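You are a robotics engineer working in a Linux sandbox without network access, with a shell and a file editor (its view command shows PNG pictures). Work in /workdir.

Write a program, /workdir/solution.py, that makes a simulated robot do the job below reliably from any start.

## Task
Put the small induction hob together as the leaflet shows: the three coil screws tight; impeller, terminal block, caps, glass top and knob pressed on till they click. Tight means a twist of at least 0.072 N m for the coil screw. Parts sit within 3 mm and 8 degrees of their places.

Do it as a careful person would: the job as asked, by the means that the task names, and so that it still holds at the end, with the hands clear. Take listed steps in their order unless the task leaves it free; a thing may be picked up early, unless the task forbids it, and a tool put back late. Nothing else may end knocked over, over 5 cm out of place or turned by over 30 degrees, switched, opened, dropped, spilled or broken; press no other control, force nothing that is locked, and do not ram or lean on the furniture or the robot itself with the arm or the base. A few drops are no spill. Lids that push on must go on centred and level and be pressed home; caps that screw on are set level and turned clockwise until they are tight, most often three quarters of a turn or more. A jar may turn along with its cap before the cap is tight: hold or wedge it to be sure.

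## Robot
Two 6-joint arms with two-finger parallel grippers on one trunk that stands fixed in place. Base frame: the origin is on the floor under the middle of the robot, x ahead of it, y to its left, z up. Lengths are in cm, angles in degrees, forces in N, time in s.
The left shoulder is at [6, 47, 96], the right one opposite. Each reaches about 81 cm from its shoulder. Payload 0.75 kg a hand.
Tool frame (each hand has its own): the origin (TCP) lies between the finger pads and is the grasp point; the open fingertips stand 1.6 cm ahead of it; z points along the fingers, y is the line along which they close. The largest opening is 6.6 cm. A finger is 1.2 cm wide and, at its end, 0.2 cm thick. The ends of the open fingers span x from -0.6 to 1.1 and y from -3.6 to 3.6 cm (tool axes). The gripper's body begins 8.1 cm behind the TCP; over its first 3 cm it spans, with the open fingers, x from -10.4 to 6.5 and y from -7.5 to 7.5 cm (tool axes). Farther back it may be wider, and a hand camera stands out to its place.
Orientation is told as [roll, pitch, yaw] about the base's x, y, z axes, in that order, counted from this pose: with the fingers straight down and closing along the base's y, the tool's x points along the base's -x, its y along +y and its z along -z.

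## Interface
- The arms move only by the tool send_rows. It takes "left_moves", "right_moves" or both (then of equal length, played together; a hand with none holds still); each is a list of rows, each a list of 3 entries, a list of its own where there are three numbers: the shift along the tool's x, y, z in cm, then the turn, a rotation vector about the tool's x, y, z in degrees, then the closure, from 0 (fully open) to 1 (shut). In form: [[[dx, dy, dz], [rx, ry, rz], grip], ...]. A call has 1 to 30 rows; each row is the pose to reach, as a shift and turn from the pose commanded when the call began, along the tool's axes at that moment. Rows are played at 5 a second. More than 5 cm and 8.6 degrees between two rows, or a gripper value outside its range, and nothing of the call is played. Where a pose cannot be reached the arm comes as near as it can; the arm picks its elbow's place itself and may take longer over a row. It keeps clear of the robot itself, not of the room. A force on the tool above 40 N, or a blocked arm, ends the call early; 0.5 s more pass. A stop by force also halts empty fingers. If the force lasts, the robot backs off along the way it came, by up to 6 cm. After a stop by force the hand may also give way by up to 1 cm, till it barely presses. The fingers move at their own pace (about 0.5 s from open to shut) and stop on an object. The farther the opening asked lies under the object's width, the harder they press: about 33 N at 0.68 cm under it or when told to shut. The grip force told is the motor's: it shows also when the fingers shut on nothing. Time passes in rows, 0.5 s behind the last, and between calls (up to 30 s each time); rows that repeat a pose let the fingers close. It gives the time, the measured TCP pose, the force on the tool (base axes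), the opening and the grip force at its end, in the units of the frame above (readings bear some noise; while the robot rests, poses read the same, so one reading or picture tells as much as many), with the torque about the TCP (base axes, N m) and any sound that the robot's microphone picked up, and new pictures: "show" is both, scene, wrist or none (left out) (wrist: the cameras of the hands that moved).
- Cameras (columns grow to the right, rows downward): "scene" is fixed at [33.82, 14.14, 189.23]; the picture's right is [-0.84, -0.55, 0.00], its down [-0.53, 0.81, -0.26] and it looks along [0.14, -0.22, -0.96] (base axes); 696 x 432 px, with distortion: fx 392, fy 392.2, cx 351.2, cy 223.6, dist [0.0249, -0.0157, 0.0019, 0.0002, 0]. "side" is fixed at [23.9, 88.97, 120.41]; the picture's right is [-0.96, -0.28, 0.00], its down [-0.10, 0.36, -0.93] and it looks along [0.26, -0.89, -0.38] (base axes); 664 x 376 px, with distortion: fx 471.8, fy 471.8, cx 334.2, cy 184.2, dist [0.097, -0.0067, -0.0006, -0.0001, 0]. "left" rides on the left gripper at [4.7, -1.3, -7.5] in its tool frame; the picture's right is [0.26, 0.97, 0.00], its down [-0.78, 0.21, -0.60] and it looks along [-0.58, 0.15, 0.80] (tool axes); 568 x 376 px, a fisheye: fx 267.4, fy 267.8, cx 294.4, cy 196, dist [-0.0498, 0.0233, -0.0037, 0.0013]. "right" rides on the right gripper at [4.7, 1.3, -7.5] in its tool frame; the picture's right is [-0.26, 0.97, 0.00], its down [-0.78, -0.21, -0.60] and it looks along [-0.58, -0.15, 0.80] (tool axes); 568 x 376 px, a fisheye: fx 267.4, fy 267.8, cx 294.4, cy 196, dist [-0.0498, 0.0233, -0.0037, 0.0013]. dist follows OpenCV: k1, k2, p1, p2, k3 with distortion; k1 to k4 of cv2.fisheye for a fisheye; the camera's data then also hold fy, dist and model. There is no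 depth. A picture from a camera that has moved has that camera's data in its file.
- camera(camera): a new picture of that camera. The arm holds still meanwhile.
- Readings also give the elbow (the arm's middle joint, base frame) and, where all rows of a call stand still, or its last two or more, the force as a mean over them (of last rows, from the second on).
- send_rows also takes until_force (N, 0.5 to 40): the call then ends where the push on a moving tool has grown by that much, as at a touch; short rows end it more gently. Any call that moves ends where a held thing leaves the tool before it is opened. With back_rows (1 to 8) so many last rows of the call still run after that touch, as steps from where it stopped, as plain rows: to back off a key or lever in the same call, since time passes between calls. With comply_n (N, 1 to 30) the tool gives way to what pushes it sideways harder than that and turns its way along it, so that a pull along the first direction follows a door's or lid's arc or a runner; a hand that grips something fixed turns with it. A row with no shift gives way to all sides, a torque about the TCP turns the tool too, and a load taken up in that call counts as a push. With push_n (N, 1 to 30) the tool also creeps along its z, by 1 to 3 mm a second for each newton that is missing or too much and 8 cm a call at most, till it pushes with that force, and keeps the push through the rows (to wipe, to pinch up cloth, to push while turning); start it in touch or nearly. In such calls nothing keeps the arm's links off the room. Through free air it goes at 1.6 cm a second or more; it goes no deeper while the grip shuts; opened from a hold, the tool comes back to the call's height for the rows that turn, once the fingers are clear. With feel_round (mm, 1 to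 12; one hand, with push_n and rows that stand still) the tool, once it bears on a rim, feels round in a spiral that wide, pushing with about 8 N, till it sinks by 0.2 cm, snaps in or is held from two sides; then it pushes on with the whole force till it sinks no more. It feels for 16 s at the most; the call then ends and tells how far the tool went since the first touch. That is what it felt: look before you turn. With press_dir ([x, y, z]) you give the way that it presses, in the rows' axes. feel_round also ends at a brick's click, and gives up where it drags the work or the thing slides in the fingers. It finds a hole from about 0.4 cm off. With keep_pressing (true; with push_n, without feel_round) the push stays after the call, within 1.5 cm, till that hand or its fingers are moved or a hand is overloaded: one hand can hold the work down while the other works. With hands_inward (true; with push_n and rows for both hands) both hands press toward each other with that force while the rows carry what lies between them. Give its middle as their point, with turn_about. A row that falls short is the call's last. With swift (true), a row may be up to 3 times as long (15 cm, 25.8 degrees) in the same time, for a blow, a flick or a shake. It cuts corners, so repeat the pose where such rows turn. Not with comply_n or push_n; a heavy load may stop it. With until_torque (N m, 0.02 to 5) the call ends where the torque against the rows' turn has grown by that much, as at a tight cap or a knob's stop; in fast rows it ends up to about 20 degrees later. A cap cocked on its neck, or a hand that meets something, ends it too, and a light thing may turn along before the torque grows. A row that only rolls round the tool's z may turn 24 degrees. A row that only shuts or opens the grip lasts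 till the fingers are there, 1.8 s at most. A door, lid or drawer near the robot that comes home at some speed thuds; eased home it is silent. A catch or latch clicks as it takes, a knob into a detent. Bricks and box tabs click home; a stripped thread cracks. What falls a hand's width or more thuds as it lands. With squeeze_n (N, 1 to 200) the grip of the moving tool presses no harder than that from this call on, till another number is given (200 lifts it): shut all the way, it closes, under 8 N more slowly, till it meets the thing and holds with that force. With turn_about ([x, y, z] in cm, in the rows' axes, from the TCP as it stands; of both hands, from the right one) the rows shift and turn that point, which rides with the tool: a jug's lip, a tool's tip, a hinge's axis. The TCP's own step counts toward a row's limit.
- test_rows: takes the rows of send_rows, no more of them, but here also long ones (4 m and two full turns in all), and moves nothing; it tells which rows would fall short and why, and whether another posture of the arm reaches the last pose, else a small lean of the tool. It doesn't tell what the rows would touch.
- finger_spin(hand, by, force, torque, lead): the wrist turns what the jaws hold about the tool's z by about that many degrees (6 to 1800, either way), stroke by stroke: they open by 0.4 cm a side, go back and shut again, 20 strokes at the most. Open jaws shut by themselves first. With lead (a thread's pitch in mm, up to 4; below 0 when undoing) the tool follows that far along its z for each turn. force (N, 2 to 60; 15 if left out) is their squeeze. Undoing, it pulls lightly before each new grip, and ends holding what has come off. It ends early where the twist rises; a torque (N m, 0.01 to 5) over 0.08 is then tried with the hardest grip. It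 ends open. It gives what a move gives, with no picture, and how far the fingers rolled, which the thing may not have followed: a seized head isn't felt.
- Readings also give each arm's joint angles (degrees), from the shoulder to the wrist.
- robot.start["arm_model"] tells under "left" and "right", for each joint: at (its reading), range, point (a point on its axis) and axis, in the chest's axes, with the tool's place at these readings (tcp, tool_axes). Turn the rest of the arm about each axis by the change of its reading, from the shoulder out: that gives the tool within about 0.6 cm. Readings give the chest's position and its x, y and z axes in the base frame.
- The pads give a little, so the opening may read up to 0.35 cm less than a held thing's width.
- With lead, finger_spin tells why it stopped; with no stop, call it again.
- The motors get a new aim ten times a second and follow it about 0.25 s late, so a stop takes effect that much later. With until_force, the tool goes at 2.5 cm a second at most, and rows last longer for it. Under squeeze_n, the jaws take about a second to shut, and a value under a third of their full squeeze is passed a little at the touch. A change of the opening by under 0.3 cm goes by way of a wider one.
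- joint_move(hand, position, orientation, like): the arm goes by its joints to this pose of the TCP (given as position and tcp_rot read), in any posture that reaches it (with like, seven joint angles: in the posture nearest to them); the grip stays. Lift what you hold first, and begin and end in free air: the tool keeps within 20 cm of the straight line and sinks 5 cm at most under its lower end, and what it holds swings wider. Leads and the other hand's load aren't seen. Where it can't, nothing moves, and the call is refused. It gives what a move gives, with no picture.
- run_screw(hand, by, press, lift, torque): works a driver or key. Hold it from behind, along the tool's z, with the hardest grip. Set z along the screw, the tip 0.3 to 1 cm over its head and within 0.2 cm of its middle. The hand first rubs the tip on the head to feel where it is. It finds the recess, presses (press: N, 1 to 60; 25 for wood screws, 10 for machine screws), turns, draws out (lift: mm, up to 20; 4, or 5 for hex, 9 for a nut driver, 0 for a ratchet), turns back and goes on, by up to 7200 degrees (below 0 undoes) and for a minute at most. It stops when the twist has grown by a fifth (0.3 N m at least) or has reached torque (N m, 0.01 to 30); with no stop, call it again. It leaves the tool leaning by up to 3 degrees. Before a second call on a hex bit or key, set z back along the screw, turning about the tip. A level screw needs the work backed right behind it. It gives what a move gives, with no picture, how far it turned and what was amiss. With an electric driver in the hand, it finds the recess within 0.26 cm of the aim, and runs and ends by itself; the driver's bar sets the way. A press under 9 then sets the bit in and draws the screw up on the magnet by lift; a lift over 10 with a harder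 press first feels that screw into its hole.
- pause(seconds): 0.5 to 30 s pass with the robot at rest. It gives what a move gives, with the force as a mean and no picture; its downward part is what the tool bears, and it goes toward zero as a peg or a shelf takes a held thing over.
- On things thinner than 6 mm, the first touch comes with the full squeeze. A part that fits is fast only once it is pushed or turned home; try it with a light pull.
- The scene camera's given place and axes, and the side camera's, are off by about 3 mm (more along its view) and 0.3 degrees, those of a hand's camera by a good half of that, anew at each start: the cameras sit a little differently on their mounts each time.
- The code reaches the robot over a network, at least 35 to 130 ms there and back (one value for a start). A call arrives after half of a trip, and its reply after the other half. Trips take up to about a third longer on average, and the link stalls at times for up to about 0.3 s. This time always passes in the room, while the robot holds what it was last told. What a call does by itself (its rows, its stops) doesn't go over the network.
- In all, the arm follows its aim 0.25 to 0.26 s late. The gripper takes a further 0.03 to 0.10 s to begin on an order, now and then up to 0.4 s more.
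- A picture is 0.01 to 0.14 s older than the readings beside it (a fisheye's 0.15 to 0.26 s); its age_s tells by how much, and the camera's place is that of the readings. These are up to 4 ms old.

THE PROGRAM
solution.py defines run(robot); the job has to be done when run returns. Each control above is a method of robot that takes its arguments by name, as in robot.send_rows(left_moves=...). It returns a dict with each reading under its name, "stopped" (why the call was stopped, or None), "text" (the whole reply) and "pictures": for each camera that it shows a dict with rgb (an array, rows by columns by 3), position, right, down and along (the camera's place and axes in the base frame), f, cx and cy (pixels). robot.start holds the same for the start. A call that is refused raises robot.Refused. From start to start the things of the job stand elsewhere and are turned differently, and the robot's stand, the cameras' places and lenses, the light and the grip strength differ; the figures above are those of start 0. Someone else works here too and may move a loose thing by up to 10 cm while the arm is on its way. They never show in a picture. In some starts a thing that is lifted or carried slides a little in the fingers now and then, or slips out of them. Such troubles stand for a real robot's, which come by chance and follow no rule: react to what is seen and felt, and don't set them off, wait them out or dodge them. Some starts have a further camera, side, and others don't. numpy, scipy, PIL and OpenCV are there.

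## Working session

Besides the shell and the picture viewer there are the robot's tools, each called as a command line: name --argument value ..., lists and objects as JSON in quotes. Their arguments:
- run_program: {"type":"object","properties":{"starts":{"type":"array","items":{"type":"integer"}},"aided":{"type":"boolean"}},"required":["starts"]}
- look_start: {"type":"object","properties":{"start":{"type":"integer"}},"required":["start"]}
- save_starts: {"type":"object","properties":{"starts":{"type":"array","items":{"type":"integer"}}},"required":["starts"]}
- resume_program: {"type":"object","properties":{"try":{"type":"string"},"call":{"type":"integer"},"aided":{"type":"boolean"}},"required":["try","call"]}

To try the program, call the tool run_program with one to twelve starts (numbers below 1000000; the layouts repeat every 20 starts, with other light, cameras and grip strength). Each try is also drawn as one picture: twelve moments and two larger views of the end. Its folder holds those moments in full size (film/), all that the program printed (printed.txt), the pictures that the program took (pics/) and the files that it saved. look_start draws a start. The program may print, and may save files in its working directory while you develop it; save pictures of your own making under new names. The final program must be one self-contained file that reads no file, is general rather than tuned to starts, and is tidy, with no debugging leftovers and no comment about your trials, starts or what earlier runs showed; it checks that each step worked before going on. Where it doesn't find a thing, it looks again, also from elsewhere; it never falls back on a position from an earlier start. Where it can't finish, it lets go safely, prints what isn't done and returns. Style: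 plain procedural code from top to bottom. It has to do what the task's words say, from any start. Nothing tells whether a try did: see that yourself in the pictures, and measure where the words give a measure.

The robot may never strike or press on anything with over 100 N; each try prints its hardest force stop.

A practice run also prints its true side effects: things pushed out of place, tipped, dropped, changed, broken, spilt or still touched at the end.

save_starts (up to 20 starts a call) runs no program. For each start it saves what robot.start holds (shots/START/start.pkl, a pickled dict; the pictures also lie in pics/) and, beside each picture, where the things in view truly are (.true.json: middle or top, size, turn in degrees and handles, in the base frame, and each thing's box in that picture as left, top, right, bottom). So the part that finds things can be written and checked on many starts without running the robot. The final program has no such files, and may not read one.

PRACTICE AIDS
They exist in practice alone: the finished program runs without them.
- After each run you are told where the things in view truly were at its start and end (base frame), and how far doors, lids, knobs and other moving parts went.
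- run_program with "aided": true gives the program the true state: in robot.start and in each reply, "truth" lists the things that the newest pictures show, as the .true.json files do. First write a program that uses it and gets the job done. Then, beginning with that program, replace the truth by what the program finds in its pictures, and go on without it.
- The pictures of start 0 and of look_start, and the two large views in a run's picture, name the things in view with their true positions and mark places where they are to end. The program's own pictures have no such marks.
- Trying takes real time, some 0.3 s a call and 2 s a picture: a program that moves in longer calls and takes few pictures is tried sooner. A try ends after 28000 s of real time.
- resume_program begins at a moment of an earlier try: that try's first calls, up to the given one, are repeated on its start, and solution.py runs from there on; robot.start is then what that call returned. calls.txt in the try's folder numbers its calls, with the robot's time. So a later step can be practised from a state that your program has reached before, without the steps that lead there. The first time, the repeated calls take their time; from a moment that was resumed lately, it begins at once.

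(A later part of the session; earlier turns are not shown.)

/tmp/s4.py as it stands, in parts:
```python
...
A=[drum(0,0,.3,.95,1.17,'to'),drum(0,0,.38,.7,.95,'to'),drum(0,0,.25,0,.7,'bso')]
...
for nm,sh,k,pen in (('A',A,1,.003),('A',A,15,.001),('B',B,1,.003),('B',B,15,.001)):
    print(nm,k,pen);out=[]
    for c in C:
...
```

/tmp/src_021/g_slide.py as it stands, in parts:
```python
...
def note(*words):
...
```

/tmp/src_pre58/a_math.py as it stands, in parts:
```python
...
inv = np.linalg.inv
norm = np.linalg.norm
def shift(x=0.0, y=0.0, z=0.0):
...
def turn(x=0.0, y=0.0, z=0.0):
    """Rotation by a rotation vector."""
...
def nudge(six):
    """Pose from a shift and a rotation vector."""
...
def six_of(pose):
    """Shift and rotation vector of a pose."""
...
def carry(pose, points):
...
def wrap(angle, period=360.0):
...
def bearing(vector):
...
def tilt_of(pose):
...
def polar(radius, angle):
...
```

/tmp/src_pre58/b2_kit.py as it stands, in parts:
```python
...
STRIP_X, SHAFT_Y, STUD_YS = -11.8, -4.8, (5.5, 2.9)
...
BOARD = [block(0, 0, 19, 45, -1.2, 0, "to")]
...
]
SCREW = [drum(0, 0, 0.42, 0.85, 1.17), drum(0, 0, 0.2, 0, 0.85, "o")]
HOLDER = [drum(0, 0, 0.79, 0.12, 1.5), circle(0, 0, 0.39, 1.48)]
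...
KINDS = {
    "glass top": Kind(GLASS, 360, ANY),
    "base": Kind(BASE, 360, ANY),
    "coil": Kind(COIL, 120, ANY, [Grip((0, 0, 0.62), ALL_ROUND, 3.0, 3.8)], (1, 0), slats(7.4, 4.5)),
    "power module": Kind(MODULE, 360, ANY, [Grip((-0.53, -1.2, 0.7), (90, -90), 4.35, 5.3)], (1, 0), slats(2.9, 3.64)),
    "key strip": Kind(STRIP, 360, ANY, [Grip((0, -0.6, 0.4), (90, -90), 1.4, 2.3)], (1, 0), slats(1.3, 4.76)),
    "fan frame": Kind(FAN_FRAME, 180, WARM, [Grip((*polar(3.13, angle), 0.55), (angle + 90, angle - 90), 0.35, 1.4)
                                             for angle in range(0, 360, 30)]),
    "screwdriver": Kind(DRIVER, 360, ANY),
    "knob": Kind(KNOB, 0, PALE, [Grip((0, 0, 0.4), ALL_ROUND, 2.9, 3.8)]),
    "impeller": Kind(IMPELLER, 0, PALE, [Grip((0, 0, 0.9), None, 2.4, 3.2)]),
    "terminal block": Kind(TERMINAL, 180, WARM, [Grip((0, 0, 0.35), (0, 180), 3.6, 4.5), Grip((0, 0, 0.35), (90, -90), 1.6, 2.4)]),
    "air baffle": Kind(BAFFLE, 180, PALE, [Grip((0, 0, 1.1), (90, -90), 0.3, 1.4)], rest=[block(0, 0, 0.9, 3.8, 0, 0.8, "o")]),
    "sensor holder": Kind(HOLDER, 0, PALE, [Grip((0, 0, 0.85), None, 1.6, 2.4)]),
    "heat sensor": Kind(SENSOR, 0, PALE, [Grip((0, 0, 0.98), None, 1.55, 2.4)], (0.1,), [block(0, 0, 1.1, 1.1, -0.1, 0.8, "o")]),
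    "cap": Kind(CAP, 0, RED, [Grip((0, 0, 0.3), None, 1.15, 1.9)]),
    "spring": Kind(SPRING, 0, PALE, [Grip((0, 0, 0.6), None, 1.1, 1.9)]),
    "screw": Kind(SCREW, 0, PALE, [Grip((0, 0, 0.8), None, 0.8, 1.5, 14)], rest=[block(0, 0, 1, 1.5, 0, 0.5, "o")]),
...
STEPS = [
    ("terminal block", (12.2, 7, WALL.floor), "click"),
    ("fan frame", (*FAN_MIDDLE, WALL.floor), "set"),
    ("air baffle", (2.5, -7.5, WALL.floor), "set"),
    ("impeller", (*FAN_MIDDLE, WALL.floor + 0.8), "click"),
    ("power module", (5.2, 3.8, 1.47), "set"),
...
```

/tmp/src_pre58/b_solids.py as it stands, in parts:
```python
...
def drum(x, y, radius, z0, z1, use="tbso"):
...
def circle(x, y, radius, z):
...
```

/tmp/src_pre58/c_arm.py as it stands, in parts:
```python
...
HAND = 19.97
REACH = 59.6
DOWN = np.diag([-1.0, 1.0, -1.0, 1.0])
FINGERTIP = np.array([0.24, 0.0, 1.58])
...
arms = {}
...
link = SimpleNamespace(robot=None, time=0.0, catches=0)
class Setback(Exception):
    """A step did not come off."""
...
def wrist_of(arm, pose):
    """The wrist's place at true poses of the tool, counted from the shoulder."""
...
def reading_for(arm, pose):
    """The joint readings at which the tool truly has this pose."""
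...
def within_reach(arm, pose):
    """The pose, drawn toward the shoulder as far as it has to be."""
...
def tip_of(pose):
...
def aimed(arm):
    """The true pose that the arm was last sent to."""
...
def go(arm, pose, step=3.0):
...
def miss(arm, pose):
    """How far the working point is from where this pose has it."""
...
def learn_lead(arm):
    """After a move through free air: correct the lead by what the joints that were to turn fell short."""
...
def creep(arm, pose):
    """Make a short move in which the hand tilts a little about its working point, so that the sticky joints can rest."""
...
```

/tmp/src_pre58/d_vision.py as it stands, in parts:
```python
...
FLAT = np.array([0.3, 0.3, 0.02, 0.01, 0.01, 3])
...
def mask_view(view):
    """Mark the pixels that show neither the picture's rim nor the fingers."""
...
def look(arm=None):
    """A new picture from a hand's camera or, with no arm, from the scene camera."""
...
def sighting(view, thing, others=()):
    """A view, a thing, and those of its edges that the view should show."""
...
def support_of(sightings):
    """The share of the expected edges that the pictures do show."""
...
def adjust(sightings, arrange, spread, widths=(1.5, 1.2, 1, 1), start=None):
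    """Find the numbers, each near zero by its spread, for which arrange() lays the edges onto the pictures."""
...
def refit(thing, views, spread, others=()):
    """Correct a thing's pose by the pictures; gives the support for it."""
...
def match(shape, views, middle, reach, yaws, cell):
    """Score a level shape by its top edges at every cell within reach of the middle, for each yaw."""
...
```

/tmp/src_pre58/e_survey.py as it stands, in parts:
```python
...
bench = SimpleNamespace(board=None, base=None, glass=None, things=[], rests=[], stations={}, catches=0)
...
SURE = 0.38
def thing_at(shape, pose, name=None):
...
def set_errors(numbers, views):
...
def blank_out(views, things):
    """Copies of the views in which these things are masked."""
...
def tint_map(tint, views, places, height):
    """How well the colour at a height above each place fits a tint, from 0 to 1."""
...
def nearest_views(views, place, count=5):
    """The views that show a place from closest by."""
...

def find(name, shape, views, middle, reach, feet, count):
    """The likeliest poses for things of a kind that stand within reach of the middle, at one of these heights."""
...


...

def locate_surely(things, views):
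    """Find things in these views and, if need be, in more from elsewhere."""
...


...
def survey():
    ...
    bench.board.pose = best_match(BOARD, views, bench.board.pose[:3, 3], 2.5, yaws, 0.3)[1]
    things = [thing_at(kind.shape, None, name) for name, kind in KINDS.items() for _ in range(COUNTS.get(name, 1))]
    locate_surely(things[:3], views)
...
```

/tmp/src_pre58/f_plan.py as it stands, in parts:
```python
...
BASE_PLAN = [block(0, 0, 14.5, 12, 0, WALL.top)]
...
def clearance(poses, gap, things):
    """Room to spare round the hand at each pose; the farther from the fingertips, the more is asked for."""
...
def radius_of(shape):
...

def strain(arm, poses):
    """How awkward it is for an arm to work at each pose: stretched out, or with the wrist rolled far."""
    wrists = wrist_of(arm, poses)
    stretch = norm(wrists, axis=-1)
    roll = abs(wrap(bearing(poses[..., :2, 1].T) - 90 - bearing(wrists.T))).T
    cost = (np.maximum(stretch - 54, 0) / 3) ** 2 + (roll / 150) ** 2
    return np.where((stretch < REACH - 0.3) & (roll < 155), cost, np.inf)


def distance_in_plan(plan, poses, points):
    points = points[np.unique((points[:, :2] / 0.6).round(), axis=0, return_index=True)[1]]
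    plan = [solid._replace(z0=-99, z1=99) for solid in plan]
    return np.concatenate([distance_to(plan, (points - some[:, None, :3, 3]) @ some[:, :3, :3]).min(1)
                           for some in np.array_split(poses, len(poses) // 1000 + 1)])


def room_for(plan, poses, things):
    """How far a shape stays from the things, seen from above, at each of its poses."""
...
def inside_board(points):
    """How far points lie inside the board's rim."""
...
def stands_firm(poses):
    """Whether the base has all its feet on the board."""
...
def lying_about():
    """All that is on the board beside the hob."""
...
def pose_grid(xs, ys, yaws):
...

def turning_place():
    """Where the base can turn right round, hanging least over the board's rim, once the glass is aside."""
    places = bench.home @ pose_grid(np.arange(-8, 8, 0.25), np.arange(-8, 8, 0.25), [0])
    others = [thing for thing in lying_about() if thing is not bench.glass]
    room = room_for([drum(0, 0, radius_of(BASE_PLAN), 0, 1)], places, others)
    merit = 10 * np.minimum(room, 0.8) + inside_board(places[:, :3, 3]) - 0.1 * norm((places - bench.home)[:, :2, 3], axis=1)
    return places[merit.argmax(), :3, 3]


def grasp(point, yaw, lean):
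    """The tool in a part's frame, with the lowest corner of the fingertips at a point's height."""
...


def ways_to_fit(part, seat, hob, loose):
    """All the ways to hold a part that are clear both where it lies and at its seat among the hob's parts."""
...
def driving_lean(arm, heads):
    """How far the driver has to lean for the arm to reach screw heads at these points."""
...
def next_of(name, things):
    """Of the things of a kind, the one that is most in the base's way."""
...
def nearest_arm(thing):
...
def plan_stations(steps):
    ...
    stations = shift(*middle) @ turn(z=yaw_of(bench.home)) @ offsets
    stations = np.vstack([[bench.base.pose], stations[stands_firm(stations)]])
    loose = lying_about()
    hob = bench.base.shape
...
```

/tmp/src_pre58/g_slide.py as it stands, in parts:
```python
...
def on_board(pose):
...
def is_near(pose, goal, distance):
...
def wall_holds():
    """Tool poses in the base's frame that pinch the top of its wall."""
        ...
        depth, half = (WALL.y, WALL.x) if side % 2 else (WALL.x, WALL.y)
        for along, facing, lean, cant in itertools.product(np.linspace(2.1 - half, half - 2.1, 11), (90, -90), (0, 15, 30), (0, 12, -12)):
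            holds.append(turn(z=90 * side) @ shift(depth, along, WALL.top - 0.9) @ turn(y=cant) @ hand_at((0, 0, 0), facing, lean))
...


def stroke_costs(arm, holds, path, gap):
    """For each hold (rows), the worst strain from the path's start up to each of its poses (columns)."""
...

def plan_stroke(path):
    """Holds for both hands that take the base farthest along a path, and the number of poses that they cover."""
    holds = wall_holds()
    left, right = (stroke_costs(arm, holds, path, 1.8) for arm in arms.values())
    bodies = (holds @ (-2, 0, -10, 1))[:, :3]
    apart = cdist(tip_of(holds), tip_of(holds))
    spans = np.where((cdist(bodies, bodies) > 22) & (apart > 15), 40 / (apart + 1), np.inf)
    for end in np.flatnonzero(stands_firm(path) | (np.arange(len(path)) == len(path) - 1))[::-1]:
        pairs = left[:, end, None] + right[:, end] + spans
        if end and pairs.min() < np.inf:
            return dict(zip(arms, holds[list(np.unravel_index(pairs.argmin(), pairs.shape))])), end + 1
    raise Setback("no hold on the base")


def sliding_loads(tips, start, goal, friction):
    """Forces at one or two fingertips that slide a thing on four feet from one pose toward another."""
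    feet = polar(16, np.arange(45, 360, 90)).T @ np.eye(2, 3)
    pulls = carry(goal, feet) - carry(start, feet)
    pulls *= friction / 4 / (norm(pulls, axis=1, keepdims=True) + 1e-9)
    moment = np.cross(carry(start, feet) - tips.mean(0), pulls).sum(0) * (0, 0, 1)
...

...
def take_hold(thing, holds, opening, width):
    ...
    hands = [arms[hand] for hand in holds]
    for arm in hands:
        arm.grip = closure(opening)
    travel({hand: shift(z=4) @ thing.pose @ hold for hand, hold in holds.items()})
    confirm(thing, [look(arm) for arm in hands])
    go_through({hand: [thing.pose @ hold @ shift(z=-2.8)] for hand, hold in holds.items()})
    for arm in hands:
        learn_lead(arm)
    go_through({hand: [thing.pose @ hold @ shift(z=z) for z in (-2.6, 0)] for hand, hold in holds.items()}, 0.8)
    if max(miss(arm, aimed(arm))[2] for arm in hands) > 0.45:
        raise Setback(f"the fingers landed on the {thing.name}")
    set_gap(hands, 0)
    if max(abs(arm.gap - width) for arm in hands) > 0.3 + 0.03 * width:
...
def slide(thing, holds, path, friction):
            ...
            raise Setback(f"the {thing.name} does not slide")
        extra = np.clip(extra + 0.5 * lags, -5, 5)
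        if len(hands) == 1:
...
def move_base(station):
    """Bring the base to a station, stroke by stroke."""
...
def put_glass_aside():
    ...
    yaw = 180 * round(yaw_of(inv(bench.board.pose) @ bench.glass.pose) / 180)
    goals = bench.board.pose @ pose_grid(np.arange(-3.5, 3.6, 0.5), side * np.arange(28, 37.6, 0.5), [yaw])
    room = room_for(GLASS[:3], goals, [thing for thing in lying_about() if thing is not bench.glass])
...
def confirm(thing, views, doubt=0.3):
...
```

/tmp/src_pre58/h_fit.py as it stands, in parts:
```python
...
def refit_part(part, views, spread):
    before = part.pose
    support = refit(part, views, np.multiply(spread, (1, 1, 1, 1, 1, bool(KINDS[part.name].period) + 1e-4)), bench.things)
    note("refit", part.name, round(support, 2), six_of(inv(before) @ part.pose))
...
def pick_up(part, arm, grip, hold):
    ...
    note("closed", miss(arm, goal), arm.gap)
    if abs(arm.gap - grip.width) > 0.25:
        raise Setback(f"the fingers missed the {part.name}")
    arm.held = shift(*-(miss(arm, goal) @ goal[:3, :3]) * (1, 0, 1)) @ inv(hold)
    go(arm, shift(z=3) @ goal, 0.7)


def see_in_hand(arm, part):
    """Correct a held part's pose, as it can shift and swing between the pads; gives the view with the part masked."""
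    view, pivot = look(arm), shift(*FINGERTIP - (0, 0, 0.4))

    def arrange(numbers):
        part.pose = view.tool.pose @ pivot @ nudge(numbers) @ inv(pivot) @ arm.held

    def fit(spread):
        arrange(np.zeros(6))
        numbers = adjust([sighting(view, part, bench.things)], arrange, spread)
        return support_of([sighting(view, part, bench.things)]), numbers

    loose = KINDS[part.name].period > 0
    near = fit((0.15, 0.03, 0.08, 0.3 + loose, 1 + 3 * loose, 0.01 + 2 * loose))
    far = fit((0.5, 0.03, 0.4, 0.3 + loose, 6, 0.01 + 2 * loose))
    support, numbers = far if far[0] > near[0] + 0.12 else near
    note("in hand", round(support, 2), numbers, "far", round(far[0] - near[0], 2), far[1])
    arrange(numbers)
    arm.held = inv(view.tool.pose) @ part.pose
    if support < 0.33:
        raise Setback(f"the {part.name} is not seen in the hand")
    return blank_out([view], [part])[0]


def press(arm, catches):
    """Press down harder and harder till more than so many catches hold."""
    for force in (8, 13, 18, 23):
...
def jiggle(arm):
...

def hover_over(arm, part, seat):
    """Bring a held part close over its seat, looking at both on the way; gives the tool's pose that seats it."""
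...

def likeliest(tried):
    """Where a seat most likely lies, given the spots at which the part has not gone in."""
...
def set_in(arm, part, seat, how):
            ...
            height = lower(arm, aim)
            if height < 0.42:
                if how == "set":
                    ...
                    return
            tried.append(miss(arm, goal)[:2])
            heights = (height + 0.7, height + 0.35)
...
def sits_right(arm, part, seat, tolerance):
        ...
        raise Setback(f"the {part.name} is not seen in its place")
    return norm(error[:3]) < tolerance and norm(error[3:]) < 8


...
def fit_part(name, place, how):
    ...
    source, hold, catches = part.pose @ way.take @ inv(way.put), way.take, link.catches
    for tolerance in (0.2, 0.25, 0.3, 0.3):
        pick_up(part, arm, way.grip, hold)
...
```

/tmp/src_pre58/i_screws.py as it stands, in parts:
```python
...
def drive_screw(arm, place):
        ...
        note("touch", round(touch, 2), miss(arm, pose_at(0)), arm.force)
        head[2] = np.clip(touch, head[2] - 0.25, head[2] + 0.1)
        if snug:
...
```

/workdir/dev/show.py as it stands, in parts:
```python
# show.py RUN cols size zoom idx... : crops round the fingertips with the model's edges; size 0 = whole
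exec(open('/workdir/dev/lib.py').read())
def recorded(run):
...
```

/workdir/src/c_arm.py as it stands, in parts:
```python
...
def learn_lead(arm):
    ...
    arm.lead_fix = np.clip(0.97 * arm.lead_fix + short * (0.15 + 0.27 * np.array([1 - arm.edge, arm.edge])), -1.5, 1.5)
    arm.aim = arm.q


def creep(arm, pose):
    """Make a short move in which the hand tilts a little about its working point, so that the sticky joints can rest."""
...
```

```bash
cd /workdir && python - <<'E'
s=open('/tmp/s4.py').read()
s=s[:s.index("A=[drum")]+'''A=[drum(0,0,.37,.95,1.1,'b'),drum(0,0,.38,.7,.95,'o'),circle(0,0,.3,1.17),drum(0,0,.25,0,.7,'bso'),drum(0,0,.25,0,.7,'b')]
B=A+A[-1:]
D=[circle(0,0,.3,1.17),drum(0,0,.37,.95,1.1,'b'),drum(0,0,.38,.7,.95,'o'),drum(0,0,.25,0,.7,'bso')]
for nm,sh,k,pen in (('A',A,1,.004),('A',A,8,.003),('B',B,1,.004),('B',B,1,.002),('D',D,1,.004)):
'''+s[s.index("    print(nm,k,pen)"):]
open('/tmp/s4.py','w').write(s)
E
python /tmp/s4.py
```

```text
A 1 0.004
4/2 1/-0 -20/-19 3/5 -9/-9 2/3 -1/-2 0/1 5/7 2/2 -3/-2 -0/-0 4/5 -1/-2 1/1 1/1 2/1 -8/-9 1/2 -2/-3 2/2 0/-0 -1/-3 1/2 1/1 0/0 -2/-4 -3/-4 -6/-8 3/2 -2/4 1/1 -1/-2 -12/-14 1/1 3/3 2/2 0/1 1/2 -1/-2 0/0 -3/-4 -2/-2 1/2 -2/-2 -0/-0 0.6756232097268758 [0.41 0.46 0.47 0.47 0.48]
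A 8 0.003
4/2 1/-0 -20/-19 3/5 -9/-9 2/3 -1/-2 0/1 5/7 2/2 -3/-2 -0/-0 4/5 -1/-2 1/1 1/1 2/1 -8/-9 1/2 -2/-3 2/2 0/-0 -1/-3 1/2 1/1 0/0 -2/-4 -3/-4 -6/-8 3/2 -2/4 1/1 -1/-2 -12/-14 1/1 3/3 2/2 0/1 1/2 -1/-2 0/0 -3/-4 -2/-2 1/2 -2/-2 -0/-0 0.5432451992912704 [0.34 0.37 0.37 0.38 0.38]
B 1 0.004
5/2 1/-0 -20/-19 3/5 -9/-9 2/0 -1/-1 0/2 5/6 2/2 -3/-26 -0/-0 4/5 -1/-2 1/1 1/1 2/1 -8/-9 1/1 -2/-3 2/2 0/0 -1/-2 1/2 1/1 0/0 -2/-4 -3/-4 -6/-8 3/1 -2/5 1/1 -1/-22 -2/-1 1/1 3/3 2/2 0/1 1/2 -4/-18 0/0 -3/-4 -2/-2 1/2 -2/-2 0/0 0.6987534940219237 [0.42 0.42 0.43 0.46 0.48]
B 1 0.002
5/2 1/-0 -20/-33 10/9 -9/-9 2/0 -1/-1 0/2 5/6 2/2 -3/-26 -0/-0 8/7 -1/-2 1/1 1/1 2/1 -8/-9 1/1 -2/-3 2/2 0/0 -1/-23 1/2 1/1 0/0 -2/-4 -3/-4 -6/-8 3/1 -2/5 1/1 10/10 -16/-16 1/1 3/3 2/2 0/1 1/2 -4/-18 0/0 -3/-4 -2/-2 1/2 -2/-2 0/-5 0.7015380056981517 [0.42 0.43 0.46 0.48 0.5 ]
D 1 0.004
3/2 0/-0 -20/-19 1/2 -6/-8 2/-6 -1/-2 0/1 4/6 3/2 -3/-2 -0/-0 3/5 -1/-1 1/1 1/1 1/1 -8/-10 1/1 -2/-3 2/2 0/-0 -1/-3 0/2 1/1 0/0 -1/-3 -3/-4 -5/-7 2/2 -2/3 1/1 -1/-3 -12/-12 1/1 -1/6 2/2 0/0 1/2 -0/-0 1/0 -2/-4 -1/-2 1/2 -2/-2 -0/-1 0.6517393676405338 [0.35 0.4  0.48 0.49 0.49]
```

```bash
cd /workdir && head -c 1500 runs/032_start18/printed.txt | cut -c1-170 | head -20; tail -5 runs/032_start18/calls.txt | cut -c1-150; grep -h "slid\|slip" runs/*/printed.txt | cut -c1-100 | sort | uniq -c | sort -rn | head -5; grep -h "in hand" runs/057_*/notes.txt runs/048_*/notes.txt | awk '{for(i=1;i<=NF;i++) if($i=="far" && $(i+1)>0.12) print}' | cut -d' ' -f4-14
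```

```text
  [28] stopped in row 11 (right hand): the held thing left the tool; the commanded pose is now the measured one
  [30] stopped in row 3 (right hand): the held thing left the tool; the commanded pose is now the measured one
864 1357.1 s send_rows
865 1357.8 s joint_move
866 1359.0 s send_rows
867 1360.4 s send_rows
868 1361.2 s send_rows
      2 Could not slide the glass top aside: the glass top is not where it was.
      2 Could not fit the sensor holder: the sensor holder has slid in the fingers.
      1   [35] turned: 0.0 | stopped: the bit has slid off the head
in hand 0.44 [ 0.55 0.01 0.17 0. -1.05 0. ]
in hand 0.69 [0.27 0.09 0.63 0.13 5.15 0.49] far 0.17
in hand 0.73 [-0.17 -0.02 0. -0. 3.93 -0. ] far
in hand 0.76 [-0.02 -0.01 0.17 0.04 -8.86 -0. ] far
in hand 0.69 [ 0.02 -0.01 -0.52 -0.05 -1.66 0. ]
in hand 0.74 [-0.05 -0.01 -0.63 -0.01 -0.34 -0. ] far
in hand 0.78 [-0.02 -0. -0.49 -0.01 0.31 -0. ] far
in hand 0.84 [-0.04 0. -0.41 -0. -0. 0. ] far
```

```bash
cd /workdir && awk '/STATE t22/{f=1} f' runs/057_start36/notes.txt | grep -v "stops so far\| find \|stations" | cut -c1-230 | head -30
```

```text
2798 c1787 v256 STATE t22 03:21:54 cpu 193
2798 c1787 v256 ---- heat sensor right 30 3.15
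2805 c1789 v257 refit heat sensor 0.71 [ 0.07 0.02 0. 0. -0. 0. ]
2810 c1794 v257 at grasp [-0.45 -0.08 -0.03] [-12.8 -5.7 16.3]
2815 c1795 v257 soft 2.05 8.1
2816 c1796 v257 closed [-0.27 -0.27 -0.05] 1.92
2816 c1796 v257 SETBACK the fingers missed the heat sensor 
2822 c1801 v257 SETBACK stopped in row 1 (right hand): the force on the tool passed its limit at 40 N (the readings are from after the stop); the commanded pose is now the measured one 
2881 c1837 v269 ---- heat sensor right 30 3.17
2894 c1839 v270 refit heat sensor 0.71 [-0.06 -0.17 -0. -0. -0. 0. ]
2899 c1844 v270 at grasp [-1.25 -0.01 -0.29] [-12.8 -6.4 14.4]
2905 c1845 v270 soft 1.38 8.1
2906 c1846 v270 SETBACK stopped in row 2 (right hand): the force on the tool passed its limit at 40 N (the readings are from after the stop); the commanded pose is now the measured one 
2962 c1881 v282 ---- heat sensor right 30 3.18
2976 c1883 v283 refit heat sensor 0.69 [ 0.06 -0.01 0. 0. -0. 0. ]
2981 c1888 v283 at grasp [-0.82 -0.11 -0.19] [-12.4 -6.7 13.2]
2987 c1889 v283 soft 2.11 8.3
2988 c1890 v283 SETBACK stopped in row 2 (right hand): the force on the tool passed its limit at 40 N (the readings are from after the stop); the commanded pose is now the measured one 
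3046 c1926 v295 ---- heat sensor right 30 3.18
3059 c1928 v296 refit heat sensor 0.72 [ 0.08 -0.02 0. 0. -0. 0. ]
3064 c1933 v296 at grasp [-0.55 -0.07 -0.12] [-9.2 -4.9 11. ]
3070 c1934 v296 soft 2.38 5.4
3071 c1935 v296 closed [-0.46 -0.07 -0.09] 2.24
3071 c1935 v296 SETBACK the fingers missed the heat sensor 
```

```bash
cd /workdir && cat > /tmp/p1.py <<'E'
exec(open('/workdir/dev/lib.py').read())
# C, D: strain
between('f_plan.py','def strain(','def distance_in_plan','''def strain(arm, poses):
    """How awkward it is for an arm to work at each pose: stretched out, or with the wrist rolled far or nearly straight."""
    wrists = wrist_of(arm, poses)
    stretch = norm(wrists, axis=-1)
    roll = abs(wrap(bearing(poses[..., :2, 1].T) - 90 - bearing(wrists.T))).T
    outward = (poses[..., :2, 2] * wrists[..., :2]).sum(-1) / norm(wrists[..., :2], axis=-1)
    bend = np.degrees(np.arccos(outward) + np.arcsin(wrists[..., 2] / stretch) - np.arccos(np.minimum(stretch / REACH, 1)))
    cost = (np.maximum(stretch - 54, 0) / 3) ** 2 + np.maximum(stretch - 58, 0) ** 2
    cost += (roll / 150) ** 2 + (np.maximum(30 - bend, 0) / 10) ** 2
    return np.where((stretch < REACH - 0.3) & (roll < 155) & (bend > 14), cost, np.inf)


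''')
# G
between('f_plan.py','def turning_place(','def grasp(','''def turning_place():
    """Where the base can turn right round, well clear of the things and hanging least over the board's rim."""
    places = bench.home @ pose_grid(np.arange(-8, 8, 0.25), np.arange(-8, 8, 0.25), [0])
    rooms = np.array([room_for([drum(0, 0, radius_of(BASE_PLAN), 0, 1)], places, [thing]) for thing in lying_about()])
    merit = 10 * np.minimum(rooms.min(0), 0.8) + 0.4 * np.minimum(rooms, 2).sum(0)
    merit += inside_board(places[:, :3, 3]) - 0.1 * norm((places - bench.home)[:, :2, 3], axis=1)
    return places[merit.argmax(), :3, 3]


''')
sub('f_plan.py',"    stations = np.vstack([[bench.base.pose], stations[stands_firm(stations)]])\n","    stations = np.array([bench.base.pose, *[pose for pose in stations[stands_firm(stations)] if not is_near(pose, bench.base.pose, 1)]])\n")
# A
sub('g_slide.py',"(90, -90), (0, 15, 30), (0, 12, -12)):","(90, -90), (0, 15, 30, 40), (0, 12, -12, 20, -20)):")
between('g_slide.py','def plan_stroke(','def sliding_loads','''def plan_stroke(path):
    """Holds for both hands that take the base farthest along a path, if possible to where it stands firm,
    and the number of poses that they cover."""
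    holds = wall_holds()
    costs = [stroke_costs(arm, holds, path, 1.8) for arm in arms.values()]
    left, right = (np.flatnonzero(cost[:, 0] < np.inf) for cost in costs)
    bodies, tips = (holds @ (-2, 0, -10, 1))[:, :3], tip_of(holds)
    apart = cdist(tips[left], tips[right])
    spans = np.where((cdist(bodies[left], bodies[right]) > 22) & (apart > 15), 40 / (apart + 1), np.inf)
    firm = np.r_[stands_firm(path[:-1]), True]
    for end in sorted(range(1, len(path)), key=lambda end: (firm[end] and end > 2, end), reverse=True):
        pairs = costs[0][left, end, None] + costs[1][right, end] + spans
        if (pairs < np.inf).any():
            i, j = np.unravel_index(pairs.argmin(), pairs.shape)
            return {"left": holds[left[i]], "right": holds[right[j]]}, end + 1
    raise Setback("no hold on the base")


''')
# B
sub('g_slide.py','''    if max(miss(arm, aimed(arm))[2] for arm in hands) > 0.45:
        raise Setback(f"the fingers landed on the {thing.name}")
''','''    for arm in hands:
        goal = aimed(arm)
        if miss(arm, goal)[2] > 0.3:
            learn_lead(arm)
            creep(arm, goal)
        if miss(arm, goal)[2] > 0.55:
            raise Setback(f"the fingers landed on the {thing.name}")
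''')
sub('g_slide.py',"extra + 0.5 * lags","extra + lags")
sub('g_slide.py',"np.arange(28, 37.6, 0.5)","np.arange(28, 38.6, 0.5)")
# E
between('e_survey.py','def find(name','def locate_surely','''def find(alike, views):
    """The likeliest poses on the board for things of one kind; where they were last seen counts for something."""
    name, shape, kind = alike[0].name, alike[0].shape, KINDS[alike[0].name]
    size = max(norm(solid[:2]) + max(solid.hx, solid.hy) for solid in shape if "t" in solid.use)
    cell = min(0.08 + 0.03 * size, 0.4)
    yaws = np.linspace(0, kind.period, int(np.radians(kind.period) * size / cell / 1.5) + 1, endpoint=False)
    reach = abs(bench.board.pose[:2, :2]) @ BOARD[0][2:4] - 1.2
    guesses = []
    for foot in kind.feet:
        scores, places = match(shape, views, carry(bench.board.pose, (0, 0, foot)), reach, yaws, cell)
        fit = 0.4 + 0.6 * tint_map(kind.tint, views, places, shape[0].z1) if kind.tint else np.ones(places.shape[:2])
        familiar = 0.12 * np.any([norm(places - thing.pose[:3, 3], axis=-1) < 0.5 for thing in alike], axis=0)
        best = scores.max(0) * fit
        for _ in range(3 + len(alike)):
            i, j = np.unravel_index((best + familiar).argmax(), best.shape)
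            for flip in (0, kind.period / 2) if name in ("base", "fan frame") else (0,):
                thing = thing_at(shape, shift(*places[i, j]) @ turn(z=yaws[scores[:, i, j].argmax()] + flip))
                support = refit(thing, nearest_views(views, places[i, j]), FLAT * (1, 1, 1, 1, 1, bool(kind.period) + 1e-4))
                guesses.append((0.6 * support * fit[i, j] + 0.4 * best[i, j] + familiar[i, j], thing.pose))
            best[norm(places - places[i, j], axis=-1) < 1.2] = -1
    guesses.sort(key=lambda guess: -guess[0])
    note("find", name, np.array([sureness for sureness, _ in guesses[:len(alike) + 1]]), *[pose[:3, 3] for _, pose in guesses[:len(alike) + 1]])
    return [pose for sureness, pose in guesses[:len(alike)] if sureness > SURE]


def locate(things, views):
    """Find things on the board, kind by kind, each in what the earlier ones leave in view; gives those that are missing."""
    missing = []
    for _, alike in itertools.groupby(things, lambda thing: thing.name):
        alike = list(alike)
        poses = find(alike, views)
        for thing, pose in zip(alike, poses):
            thing.pose = pose
        missing += alike[len(poses):]
        views = blank_out(views, alike[:len(poses)])
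    return missing


''')
sub('e_survey.py',"thing_at(kind.shape, None, name)","thing_at(kind.shape, np.eye(4), name)")
# F
sub('b2_kit.py','SCREW = [drum(0, 0, 0.42, 0.85, 1.17), drum(0, 0, 0.2, 0, 0.85, "o")]','SCREW = [circle(0, 0, 0.3, 1.17), drum(0, 0, 0.37, 0.95, 1.1, "b"), drum(0, 0, 0.38, 0.7, 0.95, "o"), drum(0, 0, 0.25, 0, 0.7, "bso")]')
E
python /tmp/p1.py; grep -h " closed " runs/057_*/notes.txt runs/048_*/notes.txt >/dev/null; cat > /tmp/g.py <<'E'
import re,glob,collections,numpy as np
D=collections.defaultdict(list)
for f in glob.glob('/workdir/runs/057_*/notes.txt')+glob.glob('/workdir/runs/048_*/notes.txt'):
    for l in open(f):
        m=re.search(r'---- (.*) (left|right) (\d+)',l)
        if m: n=m[1]
        if ' closed ' in l: D[n].append(float(l.split()[-1]))
for n,d in D.items(): d=sorted(d);print(n,d[:3],np.median(d),d[-3:])
E
python /tmp/g.py; ls dev
```

```text
terminal block [3.53, 3.53, 3.53] 3.54 [3.54, 3.55, 3.55]
fan frame [0.24, 0.24, 0.24] 0.255 [0.27, 0.27, 0.3]
air baffle [0.17, 0.18, 0.18] 0.19 [0.22, 0.22, 0.23]
impeller [2.24, 2.24, 2.24] 2.29 [2.3, 2.3, 2.3]
power module [4.33, 4.33, 4.34] 4.34 [4.35, 4.35, 4.37]
key strip [1.36, 1.38, 1.38] 1.39 [1.4, 1.41, 1.41]
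cap [1.01, 1.01, 1.02] 1.09 [1.12, 1.12, 1.12]
spring [0.7, 0.89, 1.1] 1.1150000000000002 [1.12, 1.13, 1.13]
coil [2.94, 2.94, 2.95] 2.96 [2.97, 2.98, 2.98]
screw [0.77, 0.77, 0.78] 0.8 [0.86, 0.87, 0.87]
sensor holder [1.47, 1.48, 1.48] 1.495 [1.51, 1.51, 1.51]
heat sensor [1.44, 1.46, 1.46] 1.46 [1.46, 1.92, 2.24]
knob [2.85, 2.85, 2.86] 2.85 [2.85, 2.85, 2.86]
b_old.py
ba.py
cal17.pkl
calls.py
cals0.pkl
cals1.pkl
cals10.pkl
cals18.pkl
cam.py
data
drv.py
e1.py
e10.py
e2.py
e3.py
e4.py
e5.py
e6.py
e7.py
e8.py
e9.py
fing.py
g17.py
geo.py
holds.py
joints.py
kba.py
kba2.py
kin.py
lib.py
masks.pkl
mem.py
mont.py
orth.py
plot.py
screws.py
shapefit.py
show.py
slides.py
spy.py
stats.py
sum.py
t_cal.py
t_cal2.py
t_driver.py
t_find.py
t_lid.py
t_plan.py
t_plan2.py
t_plan3.py
t_rim.py
t_shape.py
t_shape2.py
t_shape3.py
t_shape4.py
t_true.py
tau.py
tr.py
trd.py
x0.py
x1.py
x2.py
x3.py
x4.py
x5.py
x6.py
x7.py
x8.py
x9.py
```

```bash
cd /workdir && cat > /tmp/p2.py <<'E'
exec(open('/workdir/dev/lib.py').read())
for a,b in (('ALL_ROUND, 3.0, 3.8','ALL_ROUND, 2.95, 3.8'),('0.35, 1.4)','0.25, 1.4)'),('ALL_ROUND, 2.9, 3.8','ALL_ROUND, 2.85, 3.8'),('None, 2.4, 3.2','None, 2.3, 3.2'),('3.6, 4.5)','3.55, 4.5)'),('(90, -90), 1.6, 2.4','(90, -90), 1.55, 2.4'),('0.3, 1.4)','0.2, 1.4)'),('None, 1.6, 2.4','None, 1.5, 2.4'),('None, 1.55, 2.4','None, 1.45, 2.4'),('None, 1.15, 1.9','None, 1.1, 1.9')):
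    sub('b2_kit.py',a,b)
sub('h_fit.py','if abs(arm.gap - grip.width) > 0.25:','if abs(arm.gap - grip.width) > 0.15:')
sub('h_fit.py','    if miss(arm, goal)[2] > 0.3:\n','    if norm(miss(arm, goal)) > 0.35:\n')
sub('h_fit.py','''    go(arm, shift(z=3) @ goal, 0.7)
''','''    arm.aim = arm.q
    creep(arm, shift(z=0.8) @ arm.pose)
    go(arm, shift(z=3) @ goal, 0.7)
''')
sub('h_fit.py',"bool(KINDS[part.name].period) + 1e-4)), bench.things)","bool(KINDS[part.name].period) + 1e-4)), bench.things + bench.rests)")
between('h_fit.py','def see_in_hand','def press(','''def see_in_hand(arm, part):
    """Correct a held part's pose, as it can shift and swing between the pads; gives the view with the part masked."""
    view, pivot = look(arm), shift(*FINGERTIP - (0, 0, 0.4))
    loose = KINDS[part.name].period > 0

    def fit(slip, sink, sway, swing, handicap):
        def arrange(numbers):
            part.pose = view.tool.pose @ pivot @ nudge(numbers) @ turn(y=swing) @ inv(pivot) @ arm.held

        arrange(np.zeros(6))
        adjust([sighting(view, part, bench.things)], arrange, (slip, 0.03, sink, 0.3 + loose, sway, 0.01 + 2 * loose))
        return support_of([sighting(view, part, bench.things)]) - handicap, part.pose

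    if part.name == "screw":
        fits = [fit(0.12, 0.08, 4, swing, abs(swing) / 250) for swing in range(-20, 21, 10)]
    else:
        fits = [fit(0.15, 0.08, 1 + 3 * loose, 0, 0), fit(0.5, 0.4, 6, 0, 0.12)]
    support, part.pose = max(fits, key=lambda fit: fit[0])
    note("in hand", round(support, 2), six_of(inv(view.tool.pose @ pivot) @ part.pose @ inv(arm.held) @ pivot), np.array([fit[0] for fit in fits]))
    arm.held = inv(view.tool.pose) @ part.pose
    if support < 0.25:
        raise Setback(f"the {part.name} is not seen in the hand")
    return blank_out([view], [part])[0]


''')
between('h_fit.py','def hover_over','def likeliest','''def seating_pose(arm, place):
    """The tool's pose that has the held part at a place, leaning about its foot as far as the arm's reach demands."""
    goal, foot = place @ inv(arm.held), shift(*place[:3, 3])
    x, y = np.degrees((within_reach(arm, goal) - goal)[:2, 3] / HAND)
    return foot @ turn(-y, x) @ inv(foot) @ goal


def hover_over(arm, part, seat):
    """Bring a held part close over its seat, looking at both on the way; gives the tool's pose that seats it."""
    base = bench.base
    views = [see_in_hand(arm, part)]
    confirm(base, views, 0.15)
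    learn_lead(arm)
    go(arm, shift(z=2.1) @ seating_pose(arm, base.pose @ seat), 1.5)
    confirm(base, [*views, see_in_hand(arm, part)], 0.15)
    mark()
    goal = seating_pose(arm, base.pose @ seat)
    askew = np.radians(tilt_of(inv(base.pose) @ goal @ arm.held)) * radius_of(part.shape)
    note("room", clearance(goal[None], arm.gap, [base]), strain(arm, goal), askew)
    if askew > 0.15 or clearance(goal[None], arm.gap, [base])[0] < -0.2 or tip_of(inv(arm.held))[2] < -0.1:
        raise Setback(f"the {part.name} has slid in the fingers")
    return goal


''')
between('h_fit.py','''            if height < 0.42:''','''            tried.append(miss''','''            if height < 0.42 and how == "click":
                press(arm, catches)
                note("seated", miss(arm, goal))
                if link.catches > catches:
                    return
            elif height < 0.42:
                jiggle(arm)
                note("seated", miss(arm, goal))
                if not KINDS[part.name].period or miss(arm, goal)[2] < 0.16 + 0.02 * len(tried):
                    return
''')
sub('h_fit.py','''    return norm(error[:3]) < tolerance and norm(error[3:]) < 8
''','''    askew = np.radians(norm(error[3:5])) * radius_of(part.shape)
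    return norm(error[:3]) < tolerance and norm(error[3:]) < 8 and askew < 1.4 * tolerance
''')
sub('h_fit.py','(0.2, 0.25, 0.3, 0.3)','(0.2, 0.22, 0.25, 0.3)')
sub('i_screws.py','''        head[2] = np.clip(touch''','''        if touch < place[2] + 0.45:
            raise Setback("there is no screw under the screwdriver")
        head[2] = np.clip(touch''')
E
python /tmp/p2.py; cat > /tmp/f1.py <<'E'
exec(open('/workdir/dev/show.py').read())
OLD=[drum(0, 0, 0.42, 0.85, 1.17), drum(0, 0, 0.2, 0, 0.85, "o")]
def note(*w):
    if w[0]=='find': print('   ',w[1],w[2],w[-1][:2].round(1),end='')
for st in sys.argv[1:]:
  recorded('057:'+st);get(26);E={h:a.errors for h,a in arms.items()};B=bench.board;T=bench.things
  V=[get(k) for k in range(1,25)];set_errors(np.r_[E['left'],E['right']],V);bench.board=B
  for v in V: mask_view(v)
  for views in (V,V[:6]+V[12:18]):
    W=blank_out(views,[t for t in T if t.name not in('screw',)])
    print(st,len(views),end='')
    for sh in (OLD,SCREW): find([thing_at(sh,np.eye(4),'screw') for _ in range(3)],W)
    print()
E
python /tmp/f1.py 27 28 29 31 36
```

```text
27 24    screw [0.68 0.64 0.62 0.37] [46.9 23.6]    screw [0.57 0.52 0.52 0.28] [47.1 23.8]
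27 12    screw [0.7  0.65 0.57 0.33] [52.  16.3]    screw [0.6  0.55 0.52 0.28] [39.9 18.6]
28 24    screw [0.76 0.7  0.66 0.3 ] [40.3 33.3]    screw [0.6  0.59 0.57 0.39] [ 52.2 -35.4]
28 12    screw [0.74 0.71 0.68 0.51] [ 46.8 -45.2]    screw [0.63 0.61 0.58 0.25] [50.  15.9]
29 24    screw [0.69 0.66 0.66 0.49] [ 41.3 -32.3]    screw [0.58 0.58 0.54 0.28] [39.9 13.6]
29 12    screw [0.71 0.64 0.62 0.56] [ 41.2 -32.2]    screw [0.59 0.58 0.55 0.29] [48.1 21.9]
31 24    screw [0.75 0.75 0.71 0.25] [47.6 23.6]    screw [0.6  0.56 0.54 0.28] [42.1 -3.5]
31 12    screw [0.8  0.72 0.62 0.43] [48.2 22.7]    screw [0.62 0.6  0.51 0.25] [40.5 22.9]
36 24    screw [0.65 0.63 0.54 0.4 ] [ 41.4 -31.7]    screw [0.5  0.5  0.45 0.35] [ 51.9 -34. ]
36 12    screw [0.7  0.62 0.49 0.45] [47.7 22.4]    screw [0.54 0.51 0.43 0.32] [39.8 18.5]
```

```bash
cd /workdir && python - <<'E'
exec(open('/workdir/dev/lib.py').read())
sub('e_survey.py','''                support = refit(thing, nearest_views(views, places[i, j]), FLAT * (1, 1, 1, 1, 1, bool(kind.period) + 1e-4))
''','''                support = refit(thing, nearest_views(views, places[i, j]), spread, [thing_at(kind.rest, thing.pose)])
''')
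sub('e_survey.py','''    guesses = []
    for foot in kind.feet:''','''    spread = FLAT * (1, 1, 1, 1, 1, bool(kind.period) + 1e-4)
    guesses = []
    for foot in kind.feet:''')
E
sed -i 's/for sh in (OLD,SCREW)/for sh in (SCREW,[circle(0,0,.3,1.17),drum(0,0,.37,.95,1.1,"b"),drum(0,0,.4,.7,.92,"so"),SCREW[3]])/' /tmp/f1.py; python /tmp/f1.py 27 28 29 31 36
cat > /tmp/f2.py <<'E'
exec(open('/workdir/dev/show.py').read())
import re
def note(*w): pass
def mark(): pass
for f in sorted(glob.glob('/workdir/runs/057_*')):
    N=open(f+'/notes.txt').read().split('\n');todo=[(int(l.split()[2][1:]),l.split()[5],'sits' in N[i+1]) for i,l in enumerate(N) if 'refit screw' in l]
    if not todo: continue
    recorded(f.split('/')[-1]);print(f[-2:],end=' ')
    for k,old,sits in todo:
        v=get(k,False);part=min((t for t in bench.things if t.name=='screw'),key=lambda t:norm(t.pose[:3,3]-tip_of(v.tool.pose)))
        bench.rests=[] if part.pose[2,3]>77 else [thing_at(KINDS['screw'].rest,part.pose)]
        if sits:
            seat=inv(bench.base.pose)@part.pose;confirm(bench.base,[v],.15);part.pose=bench.base.pose@seat
        p=part.pose;s=refit_part(part,[v],(0.1,0.1,0.15,2,2,2) if sits else FLAT)
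        print('S' if sits else 'P',old,round(s,2),(part.pose-p)[:3,3],end=' ')
    print()
E
python /tmp/f2.py
```

```text
27 24    screw [0.62 0.56 0.55 0.29] [46.9 23.7]    screw [0.62 0.55 0.54 0.29] [46.8 23.7]
27 12    screw [0.61 0.6  0.57 0.33] [40.  18.6]    screw [0.61 0.59 0.55 0.33] [39.9 18.6]
28 24    screw [0.64 0.64 0.64 0.41] [ 52.2 -35.4]    screw [0.63 0.63 0.63 0.39] [ 52.1 -35.3]
28 12    screw [0.64 0.63 0.61 0.26] [49.9 16. ]    screw [0.63 0.62 0.59 0.26] [49.9 16. ]
29 24    screw [0.64 0.62 0.6  0.31] [41.4 -7.7]    screw [0.63 0.61 0.58 0.33] [41.4 -7.7]
29 12    screw [0.62 0.59 0.58 0.33] [48.1 21.9]    screw [0.6  0.59 0.57 0.33] [48.1 21.9]
31 24    screw [0.66 0.63 0.61 0.33] [42.1 -3.5]    screw [0.65 0.61 0.6  0.36] [42.1 -3.5]
31 12    screw [0.63 0.62 0.53 0.27] [48.2 22.9]    screw [0.62 0.62 0.52 0.27] [40.4 22.9]
36 24    screw [0.57 0.55 0.55 0.26] [47.3 23.4]    screw [0.56 0.54 0.53 0.26] [47.3 23.4]
36 12    screw [0.55 0.54 0.48 0.36] [39.9 18.5]    screw [0.54 0.51 0.48 0.37] [39.9 18.5]
27 P 0.78 0.78 [ 0.05 -0.02  0.  ] S 0.76 0.82 [0.03 0.   0.05] P 0.75 0.69 [0.06 0.   0.  ] S 0.74 0.74 [ 0.02 -0.05  0.01] P 0.73 0.76 [ 0.13 -0.04  0.  ] S 0.28 0.21 [0.03 0.01 0.04] P 0.53 0.59 [-0.   -0.09 -0.07] S 0.64 0.51 [-0.04  0.05  0.  ] 
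28 P 0.83 0.82 [-0.05  0.11  0.  ] S 0.82 0.73 [0.   0.03 0.05] P 0.81 0.75 [ 0.07 -0.05  0.  ] S 0.77 0.7 [ 0.04 -0.01  0.06] 
29 P 0.8 0.8 [0.05 0.06 0.  ] S 0.82 0.79 [ 0.02 -0.03  0.02] P 0.84 0.71 [0.02 0.04 0.  ] S 0.78 0.7 [ 0.04 -0.03  0.04] P 0.71 0.82 [0.09 0.04 0.  ] S 0.81 0.78 [ 0.06 -0.02  0.05] 
31 P 0.76 0.76 [ 0.06 -0.07  0.  ] S 0.82 0.77 [ 0.02 -0.05  0.01] P 0.7 0.75 [ 0.08 -0.05  0.  ] S 0.69 0.73 [0.03 0.   0.05] P 0.73 0.75 [ 0.08 -0.1   0.  ] S 0.74 0.78 [0.05 0.01 0.06] 
32 P 0.75 0.89 [0.09 0.04 0.  ] S 0.8 0.78 [ 0.02 -0.04  0.01] P 0.69 0.77 [0.12 0.06 0.  ] S 0.67 0.69 [ 0.05 -0.03  0.05] P 0.68 0.71 [ 0.12 -0.08  0.  ] S 0.74 0.7 [ 0.02 -0.02  0.03] 
35 P 0.67 0.63 [0.16 0.02 0.  ] S 0.78 0.85 [0.02 0.01 0.05] P 0.74 0.84 [0.07 0.03 0.  ] S 0.71 0.69 [0.04 0.01 0.05] P 0.74 0.7 [0.04 0.02 0.  ] S 0.7 0.75 [ 0.04 -0.01  0.05] 
36 P 0.69 0.63 [ 0.22 -0.11  0.  ] S 0.75 0.67 [ 0.03 -0.04  0.02] P 0.71 0.7 [0.06 0.06 0.  ] S 0.65 0.65 [ 0.04 -0.    0.05] P 0.72 0.72 [ 0.08 -0.13  0.  ] P 0.58 0.63 [ 0.13 -0.07  0.  ] S 0.66 0.72 [ 0.06 -0.03  0.05] 
```

```bash
cd /workdir && cat > dev/plansim.py <<'E'
# plansim.py RUN state first seeds [disturb]: the planning side of a whole run, with noisy mock moves
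exec(open('/workdir/dev/lib.py').read())
def note(*w): pass
OUT=[]
def take_hold(thing,holds,o,w):
    OUT.append('['+'/'.join(f'{tilt_of(h@DOWN):.0f}' for h in holds.values()));return holds
def slide(thing,holds,path,f):
    thing.pose=path[-1]@shift(*rng.normal(0,.25,2))@turn(z=rng.normal(0,1));OUT[-1]+=f' {len(path)}'+('' if thing is not bench.base or stands_firm(path[-1:])[0] else ' SOFT')+']'
def let_go(*a): pass
def mend_catches(): pass
def fit_part(name,place,how):
    part,seat=next_of(name,bench.things),shift(*place)
    ways=ways_to_fit(part,seat,bench.base.shape,bench.things+bench.rests)
    costs=[way.cost+strain(way.arm,bench.base.pose@seat@way.put) for way in ways]
    if min(costs,default=np.inf)==np.inf: raise Setback('no way')
    w=ways[np.argmin(costs)];OUT.append(f'{name[:4]}:{w.arm.name[0]}{tilt_of(w.take@DOWN):.0f},{norm(wrist_of(w.arm,bench.base.pose@seat@w.put)):.0f},q{reading_for(w.arm,part.pose@w.take)[4]:.0f}');build_in(part,place,how)
def tighten(place): OUT.append(f'drive{driving_lean(nearest_arm(bench.driver),carry(bench.base.pose,place)):.0f}')
def closing():
    bench.driver.pose=beside_board(bench.driver_home);move_base(closing_station());bring_glass_near();build_in(bench.glass,GLASS_SEAT[:3,3],'click');OUT.append(f'glass{carrying_strain(bench.base.pose@GLASS_SEAT):.1f}')
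def disturb(name):
    t=next_of(name,bench.things)
    for _ in range(200):
        p=shift(*polar(rng.uniform(2,10),rng.uniform(0,360)))@t.pose@turn(z=rng.uniform(-12,12))
        if inside_board(p[:3,3])>radius_of(t.shape)*.7 and room_for(t.shape,p[None],[o for o in bench.things+bench.rests if o is not t])[0]>1.5 and min(room_for(o.shape,o.pose[None],[thing_at(t.shape,p)])[0] for o in (bench.base,bench.glass))>1.5:
            t.pose=on_board(p);OUT.append(f'MOVED {name} {p[:2,3].round()}');bench.stations={};return
for run in sys.argv[1].split(','):
  for seed in range(int(sys.argv[2])):
    rng=np.random.default_rng(seed+hash(run)%1000);state(run,'t2');bench.stations={};OUT.clear();t0=time.time()
    for t in bench.things:
        if t is not bench.base: t.shape=KINDS[t.name].shape
    put_glass_aside();when=rng.choice([0,1,3,6,7,8,9,10,11,16,19]) if len(sys.argv)>3 else -1
    for n,(f,*a) in enumerate([(do_step,n) for n in range(len(STEPS))]+[(closing,),(fit_part,"knob",(STRIP_X,SHAFT_Y,6.9),"click")]):
        if n==when:
            if n in bench.stations: move_base(bench.stations[n])
            disturb(STEPS[n][0])
        for k in range(3):
            try: f(*a);break
            except Setback as e: OUT.append(f'SETBACK {e}');bench.stations={}
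        else: break
    print(run,round(time.time()-t0),'s',sum(o[0]=='[' for o in OUT),'strokes',*(OUT if len(sys.argv)<4 else [o for o in OUT if o[:2] in('MO','SE') or 'SOFT' in o]))
E
python dev/plansim.py 057:30,057:26,057:34,057:28 1
```

```text
057:30 27 s 21 strokes [0 8] [20/25 35] [0/15 14] [12/20 34] term:r8,55,q36 [20/20 40] [0/12 9] fan :r25,56,q60 air :r14,56,q46 impe:r8,52,q54 powe:r30,58,q48 [0/12 20] [19/41 33] key :l14,52,q55 cap:l0,50,q49 cap:l14,56,q27 [19/41 35] [0/12 20] cap:l8,56,q30 cap:l0,53,q38 [0/12 13] spri:r8,53,q44 spri:r8,55,q42 coil:r35,57,q54 scre:r14,56,q31 [20/25 39] [25/25 35] [0/0 7] scre:r14,54,q28 scre:r14,56,q29 [20/20 47] [0/19 10] drive0 drive5 [25/20 41] [0/15 21] drive2 [0/12 17] sens:r30,56,q36 heat:r30,56,q42 [20/20 46] [0 27] glass1.2 knob:r0,55,q39
057:26 30 s 24 strokes [25/25 30] [15/19 18] [20/25 33] term:r8,55,q38 [25/25 39] [0/12 17] fan :r25,56,q63 air :r14,57,q48 impe:r8,53,q56 powe:r30,58,q50 [0/12 18] [19/25 29] [0/19 6] key :l14,53,q57 cap:l0,51,q51 cap:l14,57,q28 [20/41 34] [15/12 20] cap:l14,54,q28 cap:l0,54,q41 [0/12 12] spri:r8,53,q45 spri:r8,55,q44 coil:r35,57,q55 scre:r14,57,q33 [20/25 38] [20/20 36] [0/0 7] scre:r14,54,q30 scre:r14,57,q30 [20/25 44] [0/19 8] drive0 drive7 [25/25 39] [0/15 21] drive3 [0/15 23] [20/20 32] sens:r25,55,q38 heat:r25,55,q41 [20/25 39] [20/20 33] [0/0 6] [0 27] glass1.7 knob:r8,53,q30
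057:34 29 s 24 strokes [0 7] [20/20 29] [15/19 18] [20/20 34] term:r8,56,q40 [20/20 37] [15/12 17] fan :r25,56,q66 air :r20,56,q52 impe:r8,53,q59 powe:r35,57,q53 [0/20 20] [19/41 32] key :l14,53,q61 cap:l0,51,q54 cap:l14,57,q29 [20/41 34] [15/12 21] cap:l14,55,q31 cap:l0,54,q44 [0/12 14] spri:r8,54,q48 spri:r8,56,q47 coil:r35,58,q58 scre:r14,57,q35 [25/20 37] [20/20 31] [0/15 17] scre:r14,55,q32 scre:r14,57,q33 [25/20 36] [12/19 22] drive0 drive7 [20/25 40] [0/15 21] drive3 [12/12 24] [20/20 33] sens:r25,55,q35 heat:r25,55,q43 [25/25 38] [20/20 31] [12/15 15] [0 28] glass2.2 knob:r8,53,q32
057:28 28 s 21 strokes [25/20 33] [20/25 33] [12/12 17] term:r8,55,q34 [20/20 50] fan :r20,55,q61 air :r14,56,q44 impe:r0,54,q65 powe:r30,57,q46 [12/25 36] [0/19 18] key :l14,53,q58 cap:l0,51,q51 cap:l14,57,q28 [20/41 35] [15/12 19] cap:l14,55,q28 cap:l0,54,q41 [0/12 11] spri:r0,54,q54 spri:r8,54,q40 coil:r35,56,q51 scre:r14,55,q29 [25/20 42] [20/25 40] scre:r8,56,q35 scre:r14,56,q28 [25/25 39] [0/12 14] drive0 drive7 [25/20 43] [0/0 12] drive2 [20/20 40] [12/0 16] sens:r20,56,q29 heat:r20,56,q36 [20/20 39] [20/20 34] [12/0 7] [0 27] glass1.0 knob:r0,55,q37
```

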